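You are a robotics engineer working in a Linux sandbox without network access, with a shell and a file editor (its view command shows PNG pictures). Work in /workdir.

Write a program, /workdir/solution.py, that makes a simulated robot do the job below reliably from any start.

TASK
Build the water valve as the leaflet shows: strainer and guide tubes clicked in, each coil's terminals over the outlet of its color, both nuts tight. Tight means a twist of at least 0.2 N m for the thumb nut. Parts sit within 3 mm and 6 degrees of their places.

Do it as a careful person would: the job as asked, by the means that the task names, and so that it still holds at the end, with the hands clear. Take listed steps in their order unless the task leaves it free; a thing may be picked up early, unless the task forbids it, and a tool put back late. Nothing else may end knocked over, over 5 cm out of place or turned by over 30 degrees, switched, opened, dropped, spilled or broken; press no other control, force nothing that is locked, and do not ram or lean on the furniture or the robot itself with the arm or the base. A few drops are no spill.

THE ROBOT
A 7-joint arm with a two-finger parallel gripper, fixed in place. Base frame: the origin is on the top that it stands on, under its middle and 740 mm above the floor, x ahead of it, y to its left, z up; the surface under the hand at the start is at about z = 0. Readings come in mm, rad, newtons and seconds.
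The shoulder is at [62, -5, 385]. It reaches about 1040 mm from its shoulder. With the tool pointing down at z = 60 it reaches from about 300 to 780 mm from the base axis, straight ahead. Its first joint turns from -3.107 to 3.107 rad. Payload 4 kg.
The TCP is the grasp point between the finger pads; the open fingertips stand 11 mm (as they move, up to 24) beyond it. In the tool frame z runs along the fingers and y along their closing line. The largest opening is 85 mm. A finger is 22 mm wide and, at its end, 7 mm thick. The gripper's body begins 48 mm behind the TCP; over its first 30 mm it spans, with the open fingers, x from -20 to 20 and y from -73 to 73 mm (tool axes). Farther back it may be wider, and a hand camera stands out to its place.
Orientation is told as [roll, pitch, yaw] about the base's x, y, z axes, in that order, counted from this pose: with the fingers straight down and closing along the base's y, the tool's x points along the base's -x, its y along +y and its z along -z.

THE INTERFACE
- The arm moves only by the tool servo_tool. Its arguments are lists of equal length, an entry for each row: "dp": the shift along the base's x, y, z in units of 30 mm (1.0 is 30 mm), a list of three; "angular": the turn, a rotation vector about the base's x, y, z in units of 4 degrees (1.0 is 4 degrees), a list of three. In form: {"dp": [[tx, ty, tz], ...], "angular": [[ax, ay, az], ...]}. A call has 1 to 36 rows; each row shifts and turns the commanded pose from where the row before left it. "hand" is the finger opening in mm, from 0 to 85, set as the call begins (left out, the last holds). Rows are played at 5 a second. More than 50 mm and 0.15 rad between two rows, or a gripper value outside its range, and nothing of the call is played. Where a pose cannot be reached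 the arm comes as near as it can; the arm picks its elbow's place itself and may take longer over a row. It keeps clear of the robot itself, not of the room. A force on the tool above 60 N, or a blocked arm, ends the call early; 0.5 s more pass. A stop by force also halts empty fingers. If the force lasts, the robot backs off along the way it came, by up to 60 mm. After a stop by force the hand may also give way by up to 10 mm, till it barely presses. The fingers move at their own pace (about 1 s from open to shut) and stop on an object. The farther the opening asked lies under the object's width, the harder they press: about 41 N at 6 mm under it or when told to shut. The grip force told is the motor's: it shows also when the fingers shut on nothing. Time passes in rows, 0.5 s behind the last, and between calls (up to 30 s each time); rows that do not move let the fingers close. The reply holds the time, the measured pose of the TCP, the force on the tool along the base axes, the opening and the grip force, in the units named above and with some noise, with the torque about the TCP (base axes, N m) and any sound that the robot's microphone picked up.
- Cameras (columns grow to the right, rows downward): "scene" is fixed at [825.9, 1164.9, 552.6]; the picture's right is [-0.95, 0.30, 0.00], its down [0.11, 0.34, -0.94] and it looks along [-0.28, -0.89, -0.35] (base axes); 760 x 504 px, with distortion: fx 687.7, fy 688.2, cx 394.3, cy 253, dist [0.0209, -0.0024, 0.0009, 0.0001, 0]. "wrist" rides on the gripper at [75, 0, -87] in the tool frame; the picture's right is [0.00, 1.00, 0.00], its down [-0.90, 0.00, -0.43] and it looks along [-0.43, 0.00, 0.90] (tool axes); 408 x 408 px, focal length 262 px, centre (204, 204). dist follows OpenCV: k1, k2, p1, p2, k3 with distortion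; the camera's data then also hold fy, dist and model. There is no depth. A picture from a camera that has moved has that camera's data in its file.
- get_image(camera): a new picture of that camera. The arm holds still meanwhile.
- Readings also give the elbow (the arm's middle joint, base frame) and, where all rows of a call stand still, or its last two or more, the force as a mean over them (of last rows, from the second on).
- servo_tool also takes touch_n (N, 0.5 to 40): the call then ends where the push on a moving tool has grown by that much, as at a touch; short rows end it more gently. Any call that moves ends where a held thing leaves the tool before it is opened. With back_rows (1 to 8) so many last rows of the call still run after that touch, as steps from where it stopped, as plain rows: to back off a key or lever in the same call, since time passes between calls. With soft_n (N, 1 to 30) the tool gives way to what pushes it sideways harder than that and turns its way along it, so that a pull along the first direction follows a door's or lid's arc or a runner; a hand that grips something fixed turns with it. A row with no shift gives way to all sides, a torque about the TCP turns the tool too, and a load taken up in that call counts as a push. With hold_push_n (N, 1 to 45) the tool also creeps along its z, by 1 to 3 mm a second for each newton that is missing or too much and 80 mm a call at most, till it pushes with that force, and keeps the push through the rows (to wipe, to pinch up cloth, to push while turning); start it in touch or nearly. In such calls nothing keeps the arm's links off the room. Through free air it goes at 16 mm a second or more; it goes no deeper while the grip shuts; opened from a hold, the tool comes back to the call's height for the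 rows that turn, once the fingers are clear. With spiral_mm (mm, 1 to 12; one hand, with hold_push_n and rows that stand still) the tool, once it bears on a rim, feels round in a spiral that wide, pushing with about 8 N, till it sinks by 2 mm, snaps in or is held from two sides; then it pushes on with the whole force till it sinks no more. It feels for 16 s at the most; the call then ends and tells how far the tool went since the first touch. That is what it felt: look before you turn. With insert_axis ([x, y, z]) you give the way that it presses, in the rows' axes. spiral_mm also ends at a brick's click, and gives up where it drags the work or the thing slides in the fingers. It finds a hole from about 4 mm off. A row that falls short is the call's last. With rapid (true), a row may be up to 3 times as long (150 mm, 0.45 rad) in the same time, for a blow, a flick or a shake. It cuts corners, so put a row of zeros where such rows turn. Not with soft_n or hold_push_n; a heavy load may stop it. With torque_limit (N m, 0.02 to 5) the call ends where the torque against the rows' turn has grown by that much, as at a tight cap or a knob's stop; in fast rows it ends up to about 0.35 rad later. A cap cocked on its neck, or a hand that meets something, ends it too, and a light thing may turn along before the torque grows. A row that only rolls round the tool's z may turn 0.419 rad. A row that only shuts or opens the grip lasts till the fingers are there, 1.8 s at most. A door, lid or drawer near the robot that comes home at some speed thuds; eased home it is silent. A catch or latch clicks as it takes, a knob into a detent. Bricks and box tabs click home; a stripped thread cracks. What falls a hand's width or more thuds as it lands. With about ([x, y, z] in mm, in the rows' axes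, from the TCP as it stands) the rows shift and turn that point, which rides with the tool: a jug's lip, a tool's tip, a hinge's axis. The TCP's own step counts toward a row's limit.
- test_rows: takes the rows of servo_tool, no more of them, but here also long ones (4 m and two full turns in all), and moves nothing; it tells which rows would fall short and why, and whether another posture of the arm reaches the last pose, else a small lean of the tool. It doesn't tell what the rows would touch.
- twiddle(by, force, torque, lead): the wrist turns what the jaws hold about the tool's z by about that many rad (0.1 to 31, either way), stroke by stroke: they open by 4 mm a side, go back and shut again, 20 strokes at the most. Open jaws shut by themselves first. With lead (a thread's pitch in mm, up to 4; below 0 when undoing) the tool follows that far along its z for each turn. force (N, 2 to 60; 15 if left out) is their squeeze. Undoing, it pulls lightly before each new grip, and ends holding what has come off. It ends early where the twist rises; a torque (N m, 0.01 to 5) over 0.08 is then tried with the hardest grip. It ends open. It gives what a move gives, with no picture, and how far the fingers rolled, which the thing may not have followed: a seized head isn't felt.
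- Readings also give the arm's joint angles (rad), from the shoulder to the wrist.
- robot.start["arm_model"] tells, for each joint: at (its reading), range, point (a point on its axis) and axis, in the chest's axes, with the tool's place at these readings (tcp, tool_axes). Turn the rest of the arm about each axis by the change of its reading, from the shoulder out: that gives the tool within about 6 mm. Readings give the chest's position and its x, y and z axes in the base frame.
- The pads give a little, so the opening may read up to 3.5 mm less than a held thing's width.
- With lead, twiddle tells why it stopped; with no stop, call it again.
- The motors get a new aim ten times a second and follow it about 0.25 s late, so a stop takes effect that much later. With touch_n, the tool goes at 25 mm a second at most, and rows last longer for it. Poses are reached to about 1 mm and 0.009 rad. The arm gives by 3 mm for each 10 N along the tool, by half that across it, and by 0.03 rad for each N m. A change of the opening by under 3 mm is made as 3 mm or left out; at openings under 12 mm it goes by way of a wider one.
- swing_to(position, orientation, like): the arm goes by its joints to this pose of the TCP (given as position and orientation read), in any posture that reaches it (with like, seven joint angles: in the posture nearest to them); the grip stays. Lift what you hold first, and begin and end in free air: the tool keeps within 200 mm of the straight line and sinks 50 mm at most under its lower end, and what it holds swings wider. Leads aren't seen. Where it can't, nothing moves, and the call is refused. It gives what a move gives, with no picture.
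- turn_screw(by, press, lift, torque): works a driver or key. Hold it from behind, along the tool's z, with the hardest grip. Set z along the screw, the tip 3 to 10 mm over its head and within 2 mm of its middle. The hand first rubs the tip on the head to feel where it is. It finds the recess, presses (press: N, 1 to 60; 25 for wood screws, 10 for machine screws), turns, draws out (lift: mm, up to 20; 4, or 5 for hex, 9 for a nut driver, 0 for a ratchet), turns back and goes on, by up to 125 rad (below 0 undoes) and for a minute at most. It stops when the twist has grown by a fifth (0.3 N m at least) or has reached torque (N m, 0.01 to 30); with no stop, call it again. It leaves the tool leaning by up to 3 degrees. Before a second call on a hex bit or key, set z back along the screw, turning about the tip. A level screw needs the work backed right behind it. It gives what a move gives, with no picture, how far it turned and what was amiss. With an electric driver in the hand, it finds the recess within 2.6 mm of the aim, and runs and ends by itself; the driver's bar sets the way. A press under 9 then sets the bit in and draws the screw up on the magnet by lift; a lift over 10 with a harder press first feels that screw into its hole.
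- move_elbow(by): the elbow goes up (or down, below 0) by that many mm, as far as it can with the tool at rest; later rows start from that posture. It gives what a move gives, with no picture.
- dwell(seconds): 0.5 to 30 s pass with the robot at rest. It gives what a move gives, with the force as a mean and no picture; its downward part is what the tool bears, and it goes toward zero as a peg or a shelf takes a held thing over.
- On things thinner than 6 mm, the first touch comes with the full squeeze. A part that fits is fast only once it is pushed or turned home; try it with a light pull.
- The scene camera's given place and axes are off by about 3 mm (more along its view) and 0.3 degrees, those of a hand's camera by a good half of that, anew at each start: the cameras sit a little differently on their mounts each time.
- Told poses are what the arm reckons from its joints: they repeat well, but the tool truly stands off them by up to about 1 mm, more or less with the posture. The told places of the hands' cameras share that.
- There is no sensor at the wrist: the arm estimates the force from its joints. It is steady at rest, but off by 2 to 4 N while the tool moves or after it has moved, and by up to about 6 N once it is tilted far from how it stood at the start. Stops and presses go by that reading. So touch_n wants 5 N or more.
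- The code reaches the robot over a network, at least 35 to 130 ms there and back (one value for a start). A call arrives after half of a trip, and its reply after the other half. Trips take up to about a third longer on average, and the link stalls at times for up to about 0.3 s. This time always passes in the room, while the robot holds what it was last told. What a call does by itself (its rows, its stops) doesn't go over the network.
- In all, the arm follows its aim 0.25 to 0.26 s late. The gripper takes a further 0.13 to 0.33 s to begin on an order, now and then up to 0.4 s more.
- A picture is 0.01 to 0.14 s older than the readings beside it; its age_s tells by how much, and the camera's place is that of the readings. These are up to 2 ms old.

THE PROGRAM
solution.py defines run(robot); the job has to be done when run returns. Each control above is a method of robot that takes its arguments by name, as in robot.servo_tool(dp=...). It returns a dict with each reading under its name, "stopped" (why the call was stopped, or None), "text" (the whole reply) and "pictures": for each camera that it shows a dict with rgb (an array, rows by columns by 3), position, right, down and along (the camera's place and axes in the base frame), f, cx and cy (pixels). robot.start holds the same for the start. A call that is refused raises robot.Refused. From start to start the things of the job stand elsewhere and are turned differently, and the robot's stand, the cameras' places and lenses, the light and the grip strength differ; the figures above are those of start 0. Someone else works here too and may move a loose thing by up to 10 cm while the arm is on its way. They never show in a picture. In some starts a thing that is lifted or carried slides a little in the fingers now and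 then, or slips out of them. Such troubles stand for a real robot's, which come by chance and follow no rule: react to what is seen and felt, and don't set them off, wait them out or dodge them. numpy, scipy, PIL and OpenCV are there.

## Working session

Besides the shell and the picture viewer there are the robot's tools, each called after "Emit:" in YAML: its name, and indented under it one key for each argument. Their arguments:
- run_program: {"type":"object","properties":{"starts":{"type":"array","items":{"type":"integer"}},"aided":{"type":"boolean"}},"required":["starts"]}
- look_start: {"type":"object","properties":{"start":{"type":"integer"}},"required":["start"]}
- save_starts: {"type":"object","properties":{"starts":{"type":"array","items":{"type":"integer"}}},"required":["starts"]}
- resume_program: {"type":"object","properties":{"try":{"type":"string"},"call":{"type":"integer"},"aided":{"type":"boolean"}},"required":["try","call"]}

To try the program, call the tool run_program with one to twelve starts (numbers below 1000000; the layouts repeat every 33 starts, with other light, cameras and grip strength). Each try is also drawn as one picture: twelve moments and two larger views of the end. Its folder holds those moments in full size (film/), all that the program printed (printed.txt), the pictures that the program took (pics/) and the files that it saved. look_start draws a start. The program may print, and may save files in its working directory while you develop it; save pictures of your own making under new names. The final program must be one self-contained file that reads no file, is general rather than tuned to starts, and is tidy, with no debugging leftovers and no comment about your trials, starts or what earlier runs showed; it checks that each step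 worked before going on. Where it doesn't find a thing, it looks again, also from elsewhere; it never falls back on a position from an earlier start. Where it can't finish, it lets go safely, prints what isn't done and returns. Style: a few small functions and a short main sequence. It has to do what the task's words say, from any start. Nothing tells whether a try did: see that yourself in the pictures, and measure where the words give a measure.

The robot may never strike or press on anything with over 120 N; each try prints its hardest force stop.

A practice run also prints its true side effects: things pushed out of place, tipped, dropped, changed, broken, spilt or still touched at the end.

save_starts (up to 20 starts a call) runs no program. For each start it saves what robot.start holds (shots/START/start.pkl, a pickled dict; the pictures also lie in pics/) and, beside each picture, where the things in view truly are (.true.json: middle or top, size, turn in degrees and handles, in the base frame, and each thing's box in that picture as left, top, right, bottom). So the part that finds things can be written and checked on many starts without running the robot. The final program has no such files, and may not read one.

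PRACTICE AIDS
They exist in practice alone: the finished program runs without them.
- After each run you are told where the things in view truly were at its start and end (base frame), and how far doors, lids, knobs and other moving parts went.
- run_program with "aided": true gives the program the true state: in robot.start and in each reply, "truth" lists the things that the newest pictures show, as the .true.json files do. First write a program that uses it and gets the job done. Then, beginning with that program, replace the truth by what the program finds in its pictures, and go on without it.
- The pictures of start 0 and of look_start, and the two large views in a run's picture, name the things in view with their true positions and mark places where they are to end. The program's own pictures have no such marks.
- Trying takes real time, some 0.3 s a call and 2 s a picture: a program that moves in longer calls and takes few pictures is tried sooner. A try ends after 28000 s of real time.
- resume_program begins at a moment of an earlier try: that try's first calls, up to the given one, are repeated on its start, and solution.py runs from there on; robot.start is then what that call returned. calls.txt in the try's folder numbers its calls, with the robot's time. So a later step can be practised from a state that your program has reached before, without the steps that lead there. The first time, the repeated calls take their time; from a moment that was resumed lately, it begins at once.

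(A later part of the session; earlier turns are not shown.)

```bash
cd /workdir && ls && wc -l src/*.py
```

```text
__pycache__
build.sh
dev.py
devhooks.py
devlib.py
devlog.py
meas.py
off.py
offv.py
old
pics
replay.py
runs
shots
solution.py
src
start0
sub.py
tmp
tools_montage.py
valve.py
  226 src/10_geometry.py
  110 src/15_models.py
  201 src/20_vision.py
  273 src/30_arm.py
  243 src/40_find.py
  229 src/50_grips.py
  139 src/60_survey.py
  317 src/70_work.py
   26 src/80_main.py
 1764 total
```

```bash
cd /workdir && cat src/00*.py src/10*.py src/15*.py
```

```text
"""Builds the three-way water valve of the leaflet.

Every thing is described by a few rings and boxes. The same shapes are matched to the edges and colours in the
pictures to find the things, and are used to keep the hand clear of them. Lengths are in mm, angles in rad,
and a pose is a 4 x 4 matrix.
"""
import collections
import contextlib
import copy
import functools
import heapq
import itertools

import cv2
import numpy as np
from scipy.spatial.transform import Rotation

# ---------------------------------------------------------------- poses

X, Y, Z = np.eye(3)
inv, norm, rad = np.linalg.inv, np.linalg.norm, np.radians


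def unit(v):
    return v / np.maximum(norm(v, axis=-1, keepdims=True), 1e-9)


def wrap(angle):
    return (angle + np.pi) % (2 * np.pi) - np.pi


def shift(x=0.0, y=0.0, z=0.0):
    pose = np.eye(4)
    pose[:3, 3] = x, y, z
    return pose


def turn(rotation_vector):
    pose = np.eye(4)
    pose[:3, :3] = cv2.Rodrigues(np.asarray(rotation_vector, float))[0]
    return pose


def apply(pose, points):
    return np.asarray(points, float) @ pose[:3, :3].T + pose[:3, 3]


def rotation_between(start, end):
    return Rotation.from_matrix(end[:3, :3] @ start[:3, :3].T).as_rotvec()


def ramp(value, zero, one):
    return np.clip((value - zero) / (one - zero), 0, 1)


def heading(vector):
    return np.arctan2(vector[1], vector[0])


def spread(low, high, step):
    """The middles of equal pieces of an interval, each about `step` long."""
    count = max(1, round((high - low) / step))
    return low + (np.arange(count) + 0.5) * (high - low) / count


# ---------------------------------------------------------------- shapes

class Ring:
    """A tube about the z axis of `pose`; with no bore it is a cylinder."""

    def __init__(self, radius, low, high, paint=None, bore=0.0, pose=np.eye(4), rims="TBt"):
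        self.radius, self.low, self.high, self.paint, self.bore = radius, low, high, paint, bore
        self.pose, self.back, self.rims = pose, inv(pose), rims
        self.hull = np.vstack([self.circle(radius, z, max(3, radius / 4))[0] for z in (low, high)])

    def circle(self, radius, z, step):
        angle = spread(0, 2 * np.pi, min(step / radius, 0.8))
        out = np.stack([np.cos(angle), np.sin(angle), 0 * angle], 1)
        return out * radius + Z * z, np.cross(Z, out)

    def edges(self, eye, step):
        """Points and directions on the rims (T, B: top and bottom; t, b: those of the bore) and the outline."""
        rims = {"T": (self.radius, self.high), "B": (self.radius, self.low),
                "t": (self.bore, self.high), "b": (self.bore, self.low)}
        found = [self.circle(*rims[key], step) for key in self.rims if rims[key][0]]
        away = norm(eye[:2])
        if away > self.radius and self.high - self.low > 3:
            z = spread(self.low, self.high, step)[:, None]
            for angle in heading(eye) + np.arccos(self.radius / away) * np.array([-1, 1]):
                found.append((self.radius * np.array([np.cos(angle), np.sin(angle), 0]) + Z * z, Z + 0 * z))
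        return found

    def surface(self, step):
        faces = [(r, z) for r in spread(self.bore, self.radius, step) for z in (self.low, self.high)]
        side = [(self.radius, z) for z in spread(self.low, self.high, step)]
        return np.vstack([self.circle(r, z, step)[0] for r, z in faces + side])

    def distance(self, p):
        gap = np.stack([norm(p[..., :2], axis=-1) - self.radius, np.maximum(self.low - p[..., 2], p[..., 2] - self.high)])
        return norm(np.maximum(gap, 0), axis=0) + np.minimum(gap.max(0), 0)

    def hides(self, eye, p, skin=0.2):
        ray = eye - p + 1e-9
        ends = (np.array([[self.low + skin], [self.high - skin]]) - p[:, 2]) / ray[:, 2]
        square, middle = (ray[:, :2] ** 2).sum(1), (p[:, :2] * ray[:, :2]).sum(1)
        half = np.sqrt(np.maximum(middle ** 2 - square * ((p[:, :2] ** 2).sum(1) - (self.radius - skin) ** 2), 0))
        enter = np.maximum(np.maximum(ends.min(0), (-middle - half) / square), 0)
        leave = np.minimum(np.minimum(ends.max(0), (-middle + half) / square), 1)
        widest = np.maximum(*(norm(p[:, :2] + ray[:, :2] * t[:, None], axis=1) for t in (enter, leave)))
        return (enter < leave) & (widest > self.bore + skin if self.bore else True)


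class Box:
    """A box along the axes of `pose`, with round holes (x, y, radius) in its top."""

    def __init__(self, xs, ys, zs, paint=None, pose=np.eye(4), holes=()):
        self.ends = np.array([xs, ys, zs], float).T
        self.paint, self.pose, self.back, self.holes = paint, pose, inv(pose), holes
        steps = np.array([step for step in itertools.product(np.linspace(0, 1, 7), repeat=3)
                          if np.isin(step, (0, 1)).sum() >= 2])
        self.hull = self.ends[0] + steps * (self.ends[1] - self.ends[0])

    def edges(self, eye, step):
        found = []
        for axis in range(3):
            run = spread(*self.ends[:, axis], step)
            sides = [[run] if i == axis else self.ends[:, i] for i in range(3)]
            thin = self.ends[1, 2] - self.ends[0, 2] <= 3
            if thin and axis == 2:
                continue
            if thin:
                sides[2] = sides[2][1:]
            for corner in itertools.product(*sides):
                found.append((np.stack(np.broadcast_arrays(*corner), 1), np.tile(np.eye(3)[axis], (len(run), 1))))
        for x, y, radius in self.holes:
            points, directions = Ring(radius, 0, 0).circle(radius, self.ends[1, 2], step)
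            found.append((points + (x, y, 0), directions))
        return found

    def surface(self, step):
        runs = [spread(*self.ends[:, i], step) for i in range(3)]
        faces = [np.meshgrid(*[self.ends[:, i] if i == axis else runs[i] for i in range(3)]) for axis in range(3)]
        return np.vstack([np.stack(face, -1).reshape(-1, 3) for face in faces])

    def distance(self, p):
        gap = np.maximum(self.ends[0] - p, p - self.ends[1])
        return norm(np.maximum(gap, 0), axis=-1) + np.minimum(gap.max(-1), 0)

    def hides(self, eye, p, skin=0.2):
        ends = (self.ends[:, None] + np.array([skin, -skin])[:, None, None] - p) / (eye - p + 1e-9)
        return np.maximum(ends.min(0).max(1), 0) < np.minimum(ends.max(0).min(1), 1)


class Shape:
    """A rigid body of rings and boxes. Its methods work in its own frame."""

    def __init__(self, *pieces, grain=3.0):
        self.pieces = pieces
        self.skin = np.vstack([apply(piece.pose, np.vstack([piece.surface(grain), piece.hull])) for piece in pieces])
        low, high = self.skin.min(0) - 1, self.skin.max(0) + 1
        self.bounds, self.middle = Box(*zip(low, high)), Z * (low + high) / 2
        self.size = norm(self.skin - self.middle, axis=1).max()
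        painted = [(piece.paint, apply(piece.pose, piece.surface(grain * 0.6))) for piece in pieces if piece.paint]
        self.paints = [(paint, points[::len(points) // 200 + 1]) for paint, points in painted]

    def gap(self, points):
        """How far the nearest of the points lies outside."""
        rough = self.bounds.distance(points)
        if rough.min() > 30:
            return rough.min()
        return min(piece.distance(apply(piece.back, points[rough <= 30])).min() for piece in self.pieces)

    def hides(self, eye, points):
        hidden = self.bounds.hides(eye, points)
        if hidden.any():
            both = np.vstack([eye, points[hidden]])
            local = [apply(piece.back, both) for piece in self.pieces]
            hidden[hidden] = np.any([piece.hides(p[0], p[1:]) for piece, p in zip(self.pieces, local)], axis=0)
        return hidden

    def outline(self, eye, step):
        """Points and directions of the edges that the eye sees."""
        found = [(apply(piece.pose, points), directions @ piece.pose[:3, :3].T)
                 for piece in self.pieces for points, directions in piece.edges(apply(piece.back, eye), step)]
        points, directions = (np.vstack(column) for column in zip(*found))
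        seen = ~self.hides(eye, points)
        return points[seen], directions[seen]


class Thing:
    """A shape at a pose in the base frame."""

    def __init__(self, kind, pose):
        self.kind, self.shape, self.pose = kind, SHAPES[kind], pose
        self.evidence = 0.0

    @property
    def middle(self):
        return apply(self.pose, self.shape.middle)

    @property
    def skin(self):
        return apply(self.pose, self.shape.skin)

    @property
    def tilt(self):
        return np.arccos(np.clip(self.pose[2, 2], -1, 1))

    def moved(self, offset, rotation=0 * Z):
        """The thing shifted, and turned about its middle."""
        return Thing(self.kind, shift(*self.middle + offset) @ turn(rotation) @ shift(*-self.middle) @ self.pose)

    def hides(self, eye, points):
        back = inv(self.pose)
        return self.shape.hides(apply(back, eye), apply(back, points))


def clearance(points, things, enough=30.0, table=False):
    """How far the points keep from the things, and if asked from the table, up to `enough`."""
    least = min(enough, points[:, 2].min() + 4) if table else enough
    for thing in things:
        offsets = points - thing.middle
        near = np.einsum("ij,ij->i", offsets, offsets) < (thing.shape.size + enough) ** 2
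        if near.any():
            least = min(least, thing.shape.gap(apply(inv(thing.pose), points[near])))
    return least


# ---------------------------------------------------------------- the things

# The valve's frame lies on the table under the middle seat: x runs along the seats, y towards the inlet.
SEATS = {"blue": -46.0, "green": 0.0, "brown": 46.0}
STUDS = (-84.0, 84.0)
INLET = (0.0, 52.0)


def valve_shape():
    pieces = [Box((-99.5, 99.5), (-49.5, 69.5), (0, 3)), Box((-67.7, 67.7), (-19.7, 19.7), (3, 28)),
              Ring(14, 3, 34, "brass", 9.5, shift(*INLET), "Tt"),
              Ring(7.5, -40, -19, None, 0, shift(0, 0, 15) @ turn(X * rad(90)), "")]
    for colour, x in SEATS.items():
        outlet = shift(x, 0, 15) @ turn(X * rad(90))
        pieces += [Ring(17.6, 28, 35, None, 12.4, shift(x)), Ring(4.4, 28, 30, None, 0, shift(x), "T"),
                   Ring(7, 19, 35, None, 0, outlet, ""), Ring(8.1, 35, 41, colour, 0, outlet)]
    for x in STUDS:
        pieces += [Ring(5.5, 3, 76, None, 0, shift(x), "T"), Ring(2.9, 76, 96, None, 0, shift(x), ""),
                   Box(sorted(np.sign(x) * np.array([99.5, 122])), (-11.7, 11.7), (0, 3))]
    return Shape(*pieces)


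def coil_shape(colour):
    """The terminals point along -y."""
    return Shape(Ring(14.6, 0, 14.7, colour, 7.7, rims="Bb"), Ring(15, 14.7, 23.3, None, 7.7, rims="B"),
                 Ring(14.9, 23.3, 27.5, colour, 7.7), Box((-9, 9), (-22.2, -11), (1.5, 11.7), colour),
                 Box((-7.8, -1.2), (-30.3, -22.2), (6, 7)), Box((1.2, 7.8), (-30.3, -22.2), (6, 7)))


# A part's frame lies under its axis, with z up as it sits in the valve.
SHAPES = {
    "strainer": Shape(Ring(8.5, 0, 14, None, rims="B"), Ring(12.8, 14, 17, "red"), Ring(8.2, 17, 28, "red", 4.7)),
    "diaphragm": Shape(Ring(12, 0, 2, "black"), Ring(7.8, 2, 15, "white", 5.5)),
    "plunger": Shape(Ring(4.75, 0, 2.3, "black", rims="B"), Ring(4.75, 2.3, 32), Ring(3.3, 32, 34, "white", rims="T")),
    "tube": Shape(Ring(11.7, 0, 3.8, "white", 8.5, rims="Bb"), Ring(17, 3.8, 7.5, "white", 8.5, rims="TB"),
                  Ring(11.5, 7.5, 16, "white", rims="T"), Ring(7.2, 16, 49.5)),
    **{colour + " coil": coil_shape(colour) for colour in SEATS},
    "yoke": Shape(Box((-98, 98), (-14.7, 14.7), (0, 2.5), "white",
                      holes=[(x, 0, 8.4) for x in SEATS.values()] + [(x, 0, 3.8) for x in STUDS]),
                  Box((-40, 40), (-14.7, -13), (2.5, 14)), Box((-40, 40), (13, 14.7), (2.5, 14))),
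    "nut": Shape(Ring(6, 0, 6.2, "brass", 3.3, rims="Bb"), Ring(12.1, 6.2, 17.2, "brass", 3.3)),
    "valve": valve_shape(),
    "holder": Shape(Box((-90, 90), (-22.5, 22.5), (0, 4.5), "white"), Ring(13, 4.5, 16, None, 9.5, shift(67.5)),
                    *[Ring(9, 4.5, 16, None, 5.5, shift(x)) for x in (-67.5, -22.5, 22.5)]),
    "leaflet": Shape(Box((-210, 210), (0, 300), (-3, 0), "white", turn(X * rad(62))), grain=20),
    "prop": Shape(Box((-205, 205), (30, 195), (0, 50)), Box((-205, 205), (75, 165), (50, 135)), grain=50),
    "wall": Shape(Box((-1500, 1500), (195, 700), (0, 1000)), grain=250),
    "stand": Shape(Box((-330, 118), (-140, 140), (0, 110)), grain=50),
    "mast": Shape(*[Ring(radius, low, 1500, pose=shift(-105, 130)) for radius, low in ((55, 100), (130, 720))], grain=100),
}

DOWN = np.diag([-1.0, 1, -1, 1])
HAND = Shape(Ring(39, -190, -97), Ring(50, -350, -190),
             Box((-58, -35), (-16, 16), (-118, -79)), Box((35, 78), (-48, 48), (-166, -134)),
             Box((60, 95), (-16, 16), (-119, -81)), Box((35, 60), (-6, 6), (-128, -104)), grain=12)


def fingertip(width):
    """How far beyond the TCP the fingers end at this opening."""
    return np.sqrt(57 ** 2 - (width / 2 - 6) ** 2) - 32.8


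@functools.cache
def fingers(width):
    """The pads, the links behind them and the palm, in the tool's frame."""
    tip, pad = fingertip(width), width / 2
    spans = [(11, pad, pad + 6.5, tip - 37.5, tip), (11, pad + 6.5, pad + 14, tip - 40, tip - 6),
             (14, pad + 1, pad + 19, tip - 58, tip - 35), (14, pad + 1, pad + 33, tip - 62, tip - 43),
             (20, pad * 0.6, pad + 16, tip - 75, tip - 53), (14, 30, 62 + pad / 4, -96, tip - 60)]
    return Shape(*[Box((-x, x), sorted((side * inner, side * outer)), (back, front))
                   for x, inner, outer, back, front in spans for side in (-1, 1)],
                 Box((-20, 20), (-42, 42), (-100, -47)), grain=6)


def hand_skin(width):
    return np.vstack([fingers(round(width)).skin, HAND.skin])


# `least` is the match in a picture that speaks for a part. `tilts` are those of its axis at which it can rest, in degrees:
# upright, on its side, and others. Only the first `usual` ones are looked for as long as no such part has fallen.
Part = collections.namedtuple("Part", "count paint least tilts usual")
PARTS = {**{colour + " coil": Part(1, colour, 0.36, (0, 90, 180), 1) for colour in SEATS},
         "strainer": Part(1, "red", 0.36, (0, 110, 73, 180), 2), "nut": Part(2, "brass", 0.36, (0, 90, 45, 180), 1),
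         "tube": Part(3, "white", 0.33, (0, 103, 36, 180), 2), "yoke": Part(1, "white", 0.45, (0,), 1),
         "holder": Part(1, "white", 0.45, (0,), 1), "diaphragm": Part(3, "white", 0.5, (0, 108, 180), 1),
         "plunger": Part(3, None, 0.38, (0, 90), 2)}

# Where the pads may take a part: its width there, the stretch of its axis that is so wide, and the height that the
# pads must stay above. A part goes into the valve by its first hold.
Hold = collections.namedtuple("Hold", "width low high above", defaults=[-99])
HOLDS = {**{colour + " coil": [Hold(30, 0, 27.5, 15), Hold(30, 0, 27.5)] for colour in SEATS},
         "strainer": [Hold(16.4, 17, 28, 18.5), Hold(25.6, 14, 17)],
         "diaphragm": [Hold(15.6, 2, 15, 8), Hold(15.6, 2, 15, 3.5), Hold(24, 0, 2)],
         "plunger": [Hold(9.5, 0, 32, 20), Hold(9.5, 0, 32, 26.5), Hold(9.5, 0, 32)],
         "tube": [Hold(14.4, 16, 49.5, 18), Hold(34, 3.8, 7.5)],
         "yoke": [Hold(29.4, 0, 14, 3), Hold(29.4, 0, 14)], "nut": [Hold(24.2, 6.2, 17.2, 4), Hold(24.2, 6.2, 17.2)]}

# The leaflet's steps: each part, its place in the valve's frame, and how far above that it is still clear.
Step = collections.namedtuple("Step", "kind place entry")
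STEPS = [Step("strainer", (*INLET, 20.5), 13.5), *[Step("diaphragm", (x, 0, 30.3), 4.7) for x in SEATS.values()],
         *[Step("plunger", (x, 0, 37), 8.5) for x in SEATS.values()],
         *[Step("tube", (x, 0, 32.4), 39) for x in SEATS.values()],
         *[Step(colour + " coil", (x, 0, 48.3), 34) for colour, x in SEATS.items()],
         Step("yoke", (0, 0, 77), 19), *[Step("nut", (x, 0, 79.5), 16.5) for x in STUDS]]

# A light push leaves these parts so far above their places; they are then pressed or screwed home.
PROUD = {"strainer": 5, "tube": 3, "nut": 6}
TIGHT = 0.35  # N mcat: 'src/00*.py': No such file or directory
```

```bash
cd /workdir && cat src/20*.py src/30*.py
```

```text
# ---------------------------------------------------------------- pictures

class Camera:
    """A pinhole camera; `free` is 1 where the hand is not in the way."""

    def __init__(self, picture):
        self.focal = np.array([picture["f"], picture.get("fy", picture["f"])])
        self.centre = np.array([picture["cx"], picture["cy"]]) - 0.5
        axes = np.array([picture[name] for name in ("right", "down", "along")]).T
        self.pose = shift(*picture["position"]) @ turn(Rotation.from_matrix(axes).as_rotvec())
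        self.free = np.ones(picture["rgb"].shape[:2], np.float32)

    @property
    def eye(self):
        return self.pose[:3, 3]

    def at(self, pose):
        moved = copy.copy(self)
        moved.pose = pose
        return moved

    def project(self, points):
        local = (points - self.eye) @ self.pose[:3, :3]
        return local[..., :2] / np.maximum(local[..., 2:], 1) * self.focal + self.centre

    def ground(self, pixels, z):
        """Where the rays through these pixels meet the height z."""
        flat = (np.asarray(pixels, float) - self.centre) / self.focal
        rays = np.concatenate([flat, np.ones_like(flat[..., :1])], -1) @ self.pose[:3, :3].T
        return self.eye + rays * (z - self.eye[2]) / np.minimum(rays[..., 2:], -1e-3)

    def pixel_size(self, point):
        return norm(point - self.eye, axis=-1) / self.focal[0]

    def cover(self, image, pieces, pose, border=2):
        """Blanks what these pieces of a shape cover in the image."""
        for piece in pieces:
            corners = apply(pose @ piece.pose, piece.hull)
            corners = corners[(corners - self.eye) @ self.pose[:3, 2] > 15]
            if len(corners):
                hull = cv2.convexHull(self.project(corners).round().astype(np.int32))
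                cv2.fillConvexPoly(image, hull, 0)
                cv2.polylines(image, [hull], True, 0, 2 * border)

    def sees(self, points, others=()):
        seen = sample(self.free, self.project(points)) > 0.9
        for other in others:
            if seen.any():
                seen[seen] = ~other.hides(self.eye, points[seen])
        return seen


class View(Camera):
    """A picture with its camera."""

    def __init__(self, picture):
        super().__init__(picture)
        self.rgb = picture["rgb"].astype(np.float32)
        if "dist" in picture:
            lens = np.array([[self.focal[0], 0, self.centre[0]], [0, self.focal[1], self.centre[1]], [0, 0, 1]])
            self.rgb = cv2.undistort(self.rgb, lens, np.asarray(picture["dist"], float))
        self.smooth = cv2.GaussianBlur(self.rgb, (0, 0), 0.6)
        level = np.log(self.smooth + 8)
        self.chroma = level[..., ::2] - level[..., 1:2]
        self.fields, self.paints = {}, {}

    def tell_paints(self, wood):
        """How well each pixel's colour goes with each paint. `wood` is the table's chroma in this camera."""
        red, blue = (self.chroma - wood).transpose(2, 0, 1)
        warm = red + 0.48 * blue
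        light = (self.smooth[..., 1] + 8) / (cv2.medianBlur(self.rgb[..., 1].astype(np.uint8), 51) + 8.0)
        paints = {"red": ramp(warm, 0.25, 0.45),
                  "brown": ramp(warm, 0.04, 0.12) * ramp(warm, 0.5, 0.38) * ramp(blue, -0.4, -0.25),
                  "green": ramp(warm, -0.08, -0.2) * ramp(red, -0.05, -0.15) * ramp(blue, 0.25, 0.15),
                  "blue": ramp(blue, 0.35, 0.45),
                  "brass": ramp(blue, -0.17, -0.32) * ramp(red, -0.22, -0.12) * ramp(warm, 0.15, 0.05),
                  "white": ramp(blue, 0.05, 0.17) * ramp(blue, 0.48, 0.38) * ramp(abs(warm), 0.14, 0.07),
                  "black": ramp(light, 0.85, 0.55) * ramp(abs(warm), 0.2, 0.1)}
        self.paints = {name: paint.astype(np.float32) for name, paint in paints.items()}

    def edge_field(self, blur):
        """Each pixel's edge as the cosine and sine of twice its direction, near 0 where there is no sharp edge."""
        if not self.fields:
            dx, dy = (cv2.Scharr(np.log(self.smooth + 30), -1, *order, scale=1 / 32) for order in ((1, 0), (0, 1)))
            shading = sum((cv2.GaussianBlur(slope, (0, 0), 3.5) ** 2).sum(2) for slope in (dx, dy))
            xx, yy, xy = (dx * dx).sum(2), (dy * dy).sum(2), (dx * dy).sum(2)
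            sharp = ramp(shading / (xx + yy + 1e-9), 0.7, 0.25) * self.free / (xx + yy + 0.035 ** 2)
            self.fields[0] = np.dstack([(yy - xx) * sharp, -2 * xy * sharp])
        if blur not in self.fields:
            self.fields[blur] = cv2.GaussianBlur(self.fields[0], (0, 0), blur)
        return self.fields[blur]

    def without(self, things):
        """The view with the edges of these things taken out of its edge field."""
        field, expected = self.edge_field(0), np.zeros_like(self.edge_field(0))
        for thing in things:
            if self.sees(thing.skin[::20]).any():
                points, along, _ = seen_edges(thing, self, [other for other in things if other is not thing], 1.5)
                pixels = self.project(apply(thing.pose, points)).round().astype(int)
                for near in itertools.product((-1, 0, 1), repeat=2):
                    columns, rows = np.clip(pixels + near, 0, np.array(field.shape[1::-1]) - 1).T
                    expected[rows, columns] = doubled(along)
        rest = self.at(self.pose)
        rest.fields = {0: field - expected * np.maximum((field * expected).sum(2, keepdims=True), 0)}
        return rest


def doubled(along):
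    """The cosine and sine of twice the angle of these directions."""
    return np.stack([along[:, 0] ** 2 - along[:, 1] ** 2, 2 * along[:, 0] * along[:, 1]], 1)


def sample(image, pixels):
    if not pixels.size:
        return np.zeros(pixels.shape[:-1] + image.shape[2:])
    grid = np.asarray(pixels, np.float32).reshape(-1, pixels.shape[-2], 2)
    return cv2.remap(image, grid, None, cv2.INTER_LINEAR).reshape(pixels.shape[:-1] + image.shape[2:])


def blobs(mask, least=3):
    _, _, stats, centres = cv2.connectedComponentsWithStats(mask.astype(np.uint8))
    return centres[1:][stats[1:, cv2.CC_STAT_AREA] >= least]


def seen_edges(thing, view, others, spacing):
    """The thing's edge points (own frame) that nothing hides, their directions in the picture, and their share."""
    step = spacing * view.pixel_size(thing.middle)
    points, directions = thing.shape.outline(apply(inv(thing.pose), view.eye), step)
    placed = apply(thing.pose, points)
    along = view.project(apply(thing.pose, points + 0.01 * directions)) - view.project(placed)
    seen = view.sees(placed, others)
    return points[seen], unit(along[seen]), seen.mean()


def edge_scores(thing, view, others=(), shifts=np.zeros((1, 3)), blur=0, spacing=2.0):
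    """How well the thing's edges lie on the picture's for each shift, and the share and the number of them seen."""
    points, along, share = seen_edges(thing, view, others, spacing)
    if len(points) < 6:
        return np.zeros(len(shifts)), 0.0, 0
    field = sample(view.edge_field(blur), view.project(apply(thing.pose, points) + shifts[:, None]))
    return field.reshape(len(shifts), -1) @ doubled(along).ravel() / len(points), share, len(points)


def square(reach, step):
    run = np.arange(-round(reach / step), round(reach / step) + 1) * step
    return np.array([(x, y, 0.0) for x in run for y in run])


def nearest_edges(view, pixels, across, reach):
    """How far across each point the clearest near edge lies in the picture, and how clear it is."""
    run = np.arange(-reach - 0.75, reach + 0.76, 0.25)
    line = pixels[:, None] + across[:, None] * run[:, None]
    beside = (across @ [[0, 1], [-1, 0]])[:, None]
    values = sum(sample(view.smooth, line + k * beside) for k in (-1, 0, 1)) / 3
    slope, run = norm(values[:, 4:] - values[:, :-4], axis=2), run[3:-3]
    before, here, after = slope[:, :-2], slope[:, 1:-1], slope[:, 2:]
    worth = ((here >= before) & (here > after)) * np.sqrt(here) * np.exp(-(run / reach) ** 2)
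    best = np.arange(len(pixels)), worth.argmax(1)
    between = (before - after)[best] / np.minimum((before - 2 * here + after)[best], -1e-6) / 2
    strength = here[best] / (values.mean((1, 2)) + 30)
    return run[best[1]] + 0.25 * between, (worth[best] > 0) * strength ** 2 / (strength ** 2 + 0.08 ** 2)


def slack(x=0.0, y=0.0, z=0.0, roll=0.0, pitch=0.0, yaw=0.0):
    """The ways in which a pose may be off, and by how much: one shift and turn to a row. Angles are in degrees."""
    rows = np.diag([x, y, z, rad(roll), rad(pitch), rad(yaw)])
    return rows[rows.any(1)]


def refine(thing, views, play, others=(), reaches=(3, 2, 1.5, 1.5), mount=slack(), spacing=2.0):
    """Moves a thing, within its `play`, till its edges lie on the pictures'.

    The camera may be off on its `mount`, too. Returns the thing and the camera's true pose in its told frame.
    """
    def moved(amounts):
        own, camera = amounts[:len(play)] @ play, amounts[len(play):] @ mount
        return thing.moved(own[:3], own[3:]), shift(*camera[:3]) @ turn(camera[3:])

    amounts = np.zeros(len(play) + len(mount))
    for reach in reaches:
        (now, offset), rows = moved(amounts), []
        nudged = [moved(amounts + step) for step in 0.01 * np.eye(len(amounts))]
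        for view in views:
            camera = view.at(view.pose @ offset)
            points, along, _ = seen_edges(now, camera, others, spacing)
            if len(points) >= 6:
                across, pixels = along @ [[0, 1], [-1, 0]], camera.project(apply(now.pose, points))
                slopes = [((view.at(view.pose @ nudge).project(apply(other.pose, points)) - pixels) * across).sum(1)
                          for other, nudge in nudged]
                rows.append(np.column_stack([*nearest_edges(view, pixels, across, reach), np.transpose(slopes) / 0.01]))
        if not rows:
            break
        table, step = np.vstack(rows), 0 * amounts
        gaps, clear, slopes = table[:, 0], table[:, 1], table[:, 2:]
        for _ in range(8):
            weighted = slopes.T * clear / (1 + ((gaps - slopes @ step) * 2.5 / reach) ** 2) ** 2
            step = np.linalg.solve(weighted @ slopes + np.eye(len(amounts)), weighted @ gaps - amounts)
        amounts += step
    return moved(amounts)


# ---------------------------------------------------------------- the arm

class Trouble(Exception):
    """Something did not work, and may be tried again."""


class Hopeless(Exception):
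    """The job can't be finished."""


def line(start, goal, step=40.0):
    """Poses along a straight line, one row apart."""
    way, rotation = goal[:3, 3] - start[:3, 3], rotation_between(start, goal)
    count = int(max(norm(way) / step, norm(rotation) / 0.13)) + 1
    return [shift(*start[:3, 3] + way * t) @ turn(rotation * t) @ shift(*-start[:3, 3]) @ start
            for t in np.arange(1, count + 1) / count]


def raised(pose, height):
    return shift(z=height) @ pose


def lean_of(tool):
    return np.arccos(np.clip(-tool[2, 2], -1, 1))


class Joints:
    """Foretells what the arm's joints do."""

    def __init__(self, start):
        model, chest = start["arm_model"], np.array(start["chest position"])
        self.points, self.axes = model["point"] + chest, unit(np.array(model["axis"]))
        self.zero, self.limits = np.array(model["at"]), np.array(model["range"])
        self.tool = shift(*model["tcp"] + chest) @ turn(Rotation.from_matrix(model["tool_axes"]).inv().as_rotvec())
        self.shoulder = np.append(self.points[0, :2], self.points[1, 2])
        self.wrist = apply(inv(self.tool), self.points[5])
        self.barred = []

    def forward(self, angles):
        """The tool's pose, and a point and the axis of each joint."""
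        pose, points, axes = np.eye(4), [], []
        for point, axis, angle in zip(self.points, self.axes, angles - self.zero):
            points.append(pose[:3, :3] @ point + pose[:3, 3])
            axes.append(pose[:3, :3] @ axis)
            hinge = turn(axis * angle)
            hinge[:3, 3] = point - hinge[:3, :3] @ point
            pose = pose @ hinge
        return pose @ self.tool, np.array(points), np.array(axes)

    def stretch(self, pose):
        return norm(apply(pose, self.wrist) - self.shoulder)

    def within_reach(self, pose):
        return 249 < self.stretch(pose) < 726

    def column(self, pose, height):
        """Poses one row apart from this one up to a height, drawn aside where the arm's reach calls for it."""
        poses = []
        for lift in np.linspace(0, height - pose[2, 3], int((height - pose[2, 3]) / 25) + 2)[1:]:
            x, y, z = apply(pose, self.wrist) + Z * lift - self.shoulder
            radius = np.sqrt(np.clip(x * x + y * y, 249 ** 2 - z * z, 726 ** 2 - z * z))
            poses.append(shift(*np.array([x, y]) * (radius / np.hypot(x, y) - 1), lift) @ pose)
        return poses

    def rough(self, pose):
        """A first guess of the joint angles for a pose."""
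        bearing = heading(apply(pose, self.wrist) - self.shoulder)
        upright = turn(unit(np.cross(Z, pose[:3, 2])) * lean_of(pose)) @ pose
        return np.array([bearing, 0.7, 0, 1.7, 0, 0.7, wrap(heading(upright[:3, 0]) - bearing)])

    def correct(self, angles, goal, ease=np.ones(7), wish=np.zeros(7)):
        """A step of the joints toward the goal, as like `wish` as may be, and how far off the goal was."""
        pose, points, axes = self.forward(angles)
        slopes = np.hstack([np.cross(axes, pose[:3, 3] - points) / 300, axes])
        error = np.append((goal[:3, 3] - pose[:3, 3]) / 300, rotation_between(pose, goal))
        eased = slopes * ease[:, None]
        return wish + eased @ np.linalg.solve(slopes.T @ eased + 1e-4 * np.eye(6), error - wish @ slopes), norm(error)

    def posture(self, goal):
        """Joint angles for a pose, with the elbow up and the forearm hardly twisted; None if there are none."""
        angles, twists = self.rough(goal), np.array([0, 0, 1, 0, 1, 0, 0])
        for _ in range(25):
            step, error = self.correct(angles, goal, 9 - 8 * twists, -0.4 * angles * twists)
            angles = wrap(angles + step / max(1, 2 * abs(step).max()))
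            if abs(step).max() < 0.003:
                break
        return angles if error < 0.01 and self.allows(angles, 0.12) else None

    def allows(self, angles, margin=0.02):
        margins = np.where(np.arange(7) == 3, 0.005, margin)
        return ((angles > self.limits[:, 0] + margins) & (angles < self.limits[:, 1] - margins)).all()

    def follow(self, angles, path):
        """The angles after the tool has gone along the path; None if it can't."""
        for goal in path if angles is not None else ():
            for _ in range(3):
                step, error = self.correct(angles, goal)
                angles = angles + step
            if error > 0.01 or not self.allows(angles):
                return None
        return angles

    def links_clear(self, angles, things):
        shoulder, elbow, wrist = self.forward(angles)[1][[1, 3, 5]]
        return clearance(np.vstack([np.linspace(shoulder, elbow, 12), np.linspace(elbow, wrist, 9)]), things, 70) > 65

    def swings(self, first, last, skin, things, room):
        """The postures at which to halt on the joints' straight way, so that no swing bulges; None if it isn't clear."""
        count = 12 * int(max(abs(last - first) / (0.7, 0.7, 0.7, 0.7, 1.5, 1, 3)) + 1)
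        postures, places = np.linspace(first, last, count + 1), []
        for angles in postures:
            pose = self.forward(angles)[0]
            places.append(pose[:3, 3])
            if clearance(apply(pose, skin), things, table=True) < room or not self.links_clear(angles, things):
                return None
        for stride in (count, count // 2, count // 3, count // 4):
            legs = [np.array(places[start:start + stride + 1]) for start in range(0, count, stride)]
            if all(norm(np.cross(leg - leg[0], unit(leg[-1] - leg[0])), axis=1).max() < 150
                   and leg[:, 2].min() > leg[[0, -1], 2].min() - 35 for leg in legs):
                return postures[stride::stride]
        return None

    def is_barred(self, goal):
        """Whether the arm has already failed to get to such a pose."""
        return any(norm(goal[:3, 3] - pose[:3, 3]) < 15 and norm(rotation_between(goal, pose)) < 0.15 for pose in self.barred)

    def plan(self, start, angles, goal, skin, things):
        """A clear way for a hand with this skin: rows up, swings across and rows down. None if there is none."""
        for height in () if self.is_barred(goal) else (0, 110, 150, 200, 260, 340):
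            rise = self.column(start, height) if height > start[2, 3] else []
            over, *sink = *self.column(goal, max(height, goal[2, 3] + 10))[::-1], goal
            up = rise[-1] if rise else start
            room = min(clearance(apply(pose, skin), things, 26, table=True) for pose in (up, over)) - 2
            first, last = (self.follow(angles, rise), self.posture(over)) if room > 10 else (None, None)
            end = self.follow(last, sink)
            if (first is not None and end is not None and self.links_clear(end, things)
                    and all(clearance(apply(pose, skin), things) > 0 for pose in rise + sink)):
                halts = self.swings(first, last, skin, things, room)
                if halts is not None:
                    return Way(rise, [(self.forward(halt)[0], halt) for halt in halts[:-1]] + [(over, last)], sink, end)
        return None

    def glide(self, start, angles, goal, skin, things):
        """A way of gentle rows alone that is no higher than the things under it call for. None if there is none."""
        last = None if self.is_barred(goal) else self.posture(goal)
        if last is None:
            return None
        count = int(max(norm(goal[:3, 3] - start[:3, 3]) / 22, abs(last - angles).max() / 0.1)) + 1
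        track = [start, *(self.forward(between)[0] for between in np.linspace(angles, last, count + 1)[1:-1]), goal]
        needs = []
        for pose in track:
            points = apply(pose, skin)
            least = max(CARRY_HEIGHT - points[:, 2].min(), 0 if pose is start or pose is goal else -np.inf)
            lifts = (lift for lift in least + np.arange(0, 170, 8) if clearance(points + Z * lift, things, 13) > 12)
            needs.append(pose[2, 3] + next(lifts, np.inf))
            if needs[-1] == np.inf:
                return None
        rows_apart = np.maximum(abs(np.subtract.outer(range(count + 1), range(count + 1))) - 1, 0)
        heights = (np.array(needs) - 15 * rows_apart).max(1)
        stations = [start, *(raised(pose, height - pose[2, 3]) for pose, height in zip(track, heights)), goal]
        path = [pose for one, other in itertools.pairwise(stations) for pose in line(one, other, 28)]
        end = self.follow(angles, path)
        if end is None or abs(end - last).max() > 0.7 or not self.links_clear(end, things):
            return None
        return Way([], [], path, end)


# Rows up, swings to poses with their postures, the remaining rows, and the joint angles at the end.
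Way = collections.namedtuple("Way", "rise swings rows angles")
CARRY_HEIGHT = 38  # above all loose parts


class Arm:
    """The robot with its latest readings. `load` is the kind of part that it holds, and the grip."""

    def __init__(self, robot):
        self.robot, self.reading, self.joints = robot, robot.start, Joints(robot.start)
        self.eye = apply(inv(self.pose), robot.start["pictures"]["wrist"]["position"])
        self.offset, self.wood = np.eye(4), None
        self.heard, self.load, self.dropped = "", None, None

    @property
    def pose(self):
        rotation = Rotation.from_euler("xyz", self.reading["orientation"]).as_rotvec()
        return shift(*self.reading["position"]) @ turn(rotation) @ DOWN

    @property
    def width(self):
        return self.reading["width"]

    @property
    def angles(self):
        return np.array(self.reading["joint angles"])

    @property
    def holds(self):
        return self.reading["finger_force"] > 1.5

    @property
    def held(self):
        kind, grip = self.load
        return Thing(kind, self.pose @ inv(grip.tool))

    def call(self, control, **arguments):
        try:
            self.reading = getattr(self.robot, control)(**arguments)
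        except self.robot.Refused as refusal:
            raise Trouble(f"{control} was refused: {refusal}") from refusal
        self.heard += self.reading["text"]
        if self.load and ("left the tool" in self.reading["text"] or not self.holds):
            self.dropped, self.load = self.held, None
            raise Trouble(f"the {self.dropped.kind} slipped out of the fingers")
        return self.reading["stopped"]

    def play(self, path, start=None, **options):
        """Moves through the poses, one to a row, as from `start` or else from where it is. Gives why it was stopped."""
        steps = list(zip([self.pose if start is None else start, *path], path))
        return self.call("servo_tool", dp=[((b[:3, 3] - a[:3, 3]) / 30).tolist() for a, b in steps],
                         angular=[(rotation_between(a, b) / rad(4)).tolist() for a, b in steps], **options)

    def move(self, goal, **options):
        return self.play(line(self.pose, goal), **options)

    def set_fingers(self, width):
        self.move(self.pose, hand=float(width))

    def press(self, force, **options):
        """Pushes straight down with this force, and takes the push off again."""
        self.play([self.pose] * 6, hold_push_n=force, insert_axis=[0, 0, -1], **options)
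        for _ in range(3):
            if self.reading["ft_force"][2] > 6:
                self.move(raised(self.pose, 0.25 * self.reading["ft_force"][2]))

    def expect(self, pose, stopped):
        if stopped or norm(self.pose[:3, 3] - pose[:3, 3]) > 6 or norm(rotation_between(self.pose, pose)) > 0.06:
            raise Trouble(f"the hand did not get where it was sent ({stopped or 'it fell short'})")

    def plan(self, goal, skin, things):
        return self.joints.plan(self.pose, self.angles, goal, skin, things)

    def travel(self, way, hand=None):
        """Goes the planned way. The fingers narrow to `hand` as it begins, or widen to it as it ends."""
        if way is None:
            raise Trouble("there is no clear way for the hand")
        opening = {"hand": float(hand)} if hand else {}
        narrows = hand and hand < self.width - 3
        if way.rise or narrows:
            rows = way.rise or [self.pose]
            self.expect(rows[-1], self.play(rows, **opening if narrows else {}))
        try:
            for pose, angles in way.swings:
                orientation = Rotation.from_matrix((pose @ DOWN)[:3, :3]).as_euler("xyz").tolist()
                self.expect(pose, self.call("swing_to", position=pose[:3, 3].tolist(), orientation=orientation, like=angles.tolist()))
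            for first in range(0, len(way.rows), 36):
                rows = way.rows[first:first + 36]
                self.expect(rows[-1], self.play(rows, **opening))
        except Trouble:
            self.joints.barred += [] if self.dropped else way.rows[-1:]
            raise

    def rise(self, height):
        if height > self.pose[2, 3]:
            self.play(self.joints.column(self.pose, height))

    def view(self, picture=None):
        view = View(picture or self.robot.get_image(camera="wrist")["pictures"]["wrist"])
        view.pose = view.pose @ self.offset
        view.cover(view.free, fingers(round(self.width)).pieces, self.pose)
        if self.wood is not None:
            view.tell_paints(self.wood)
        return view
```

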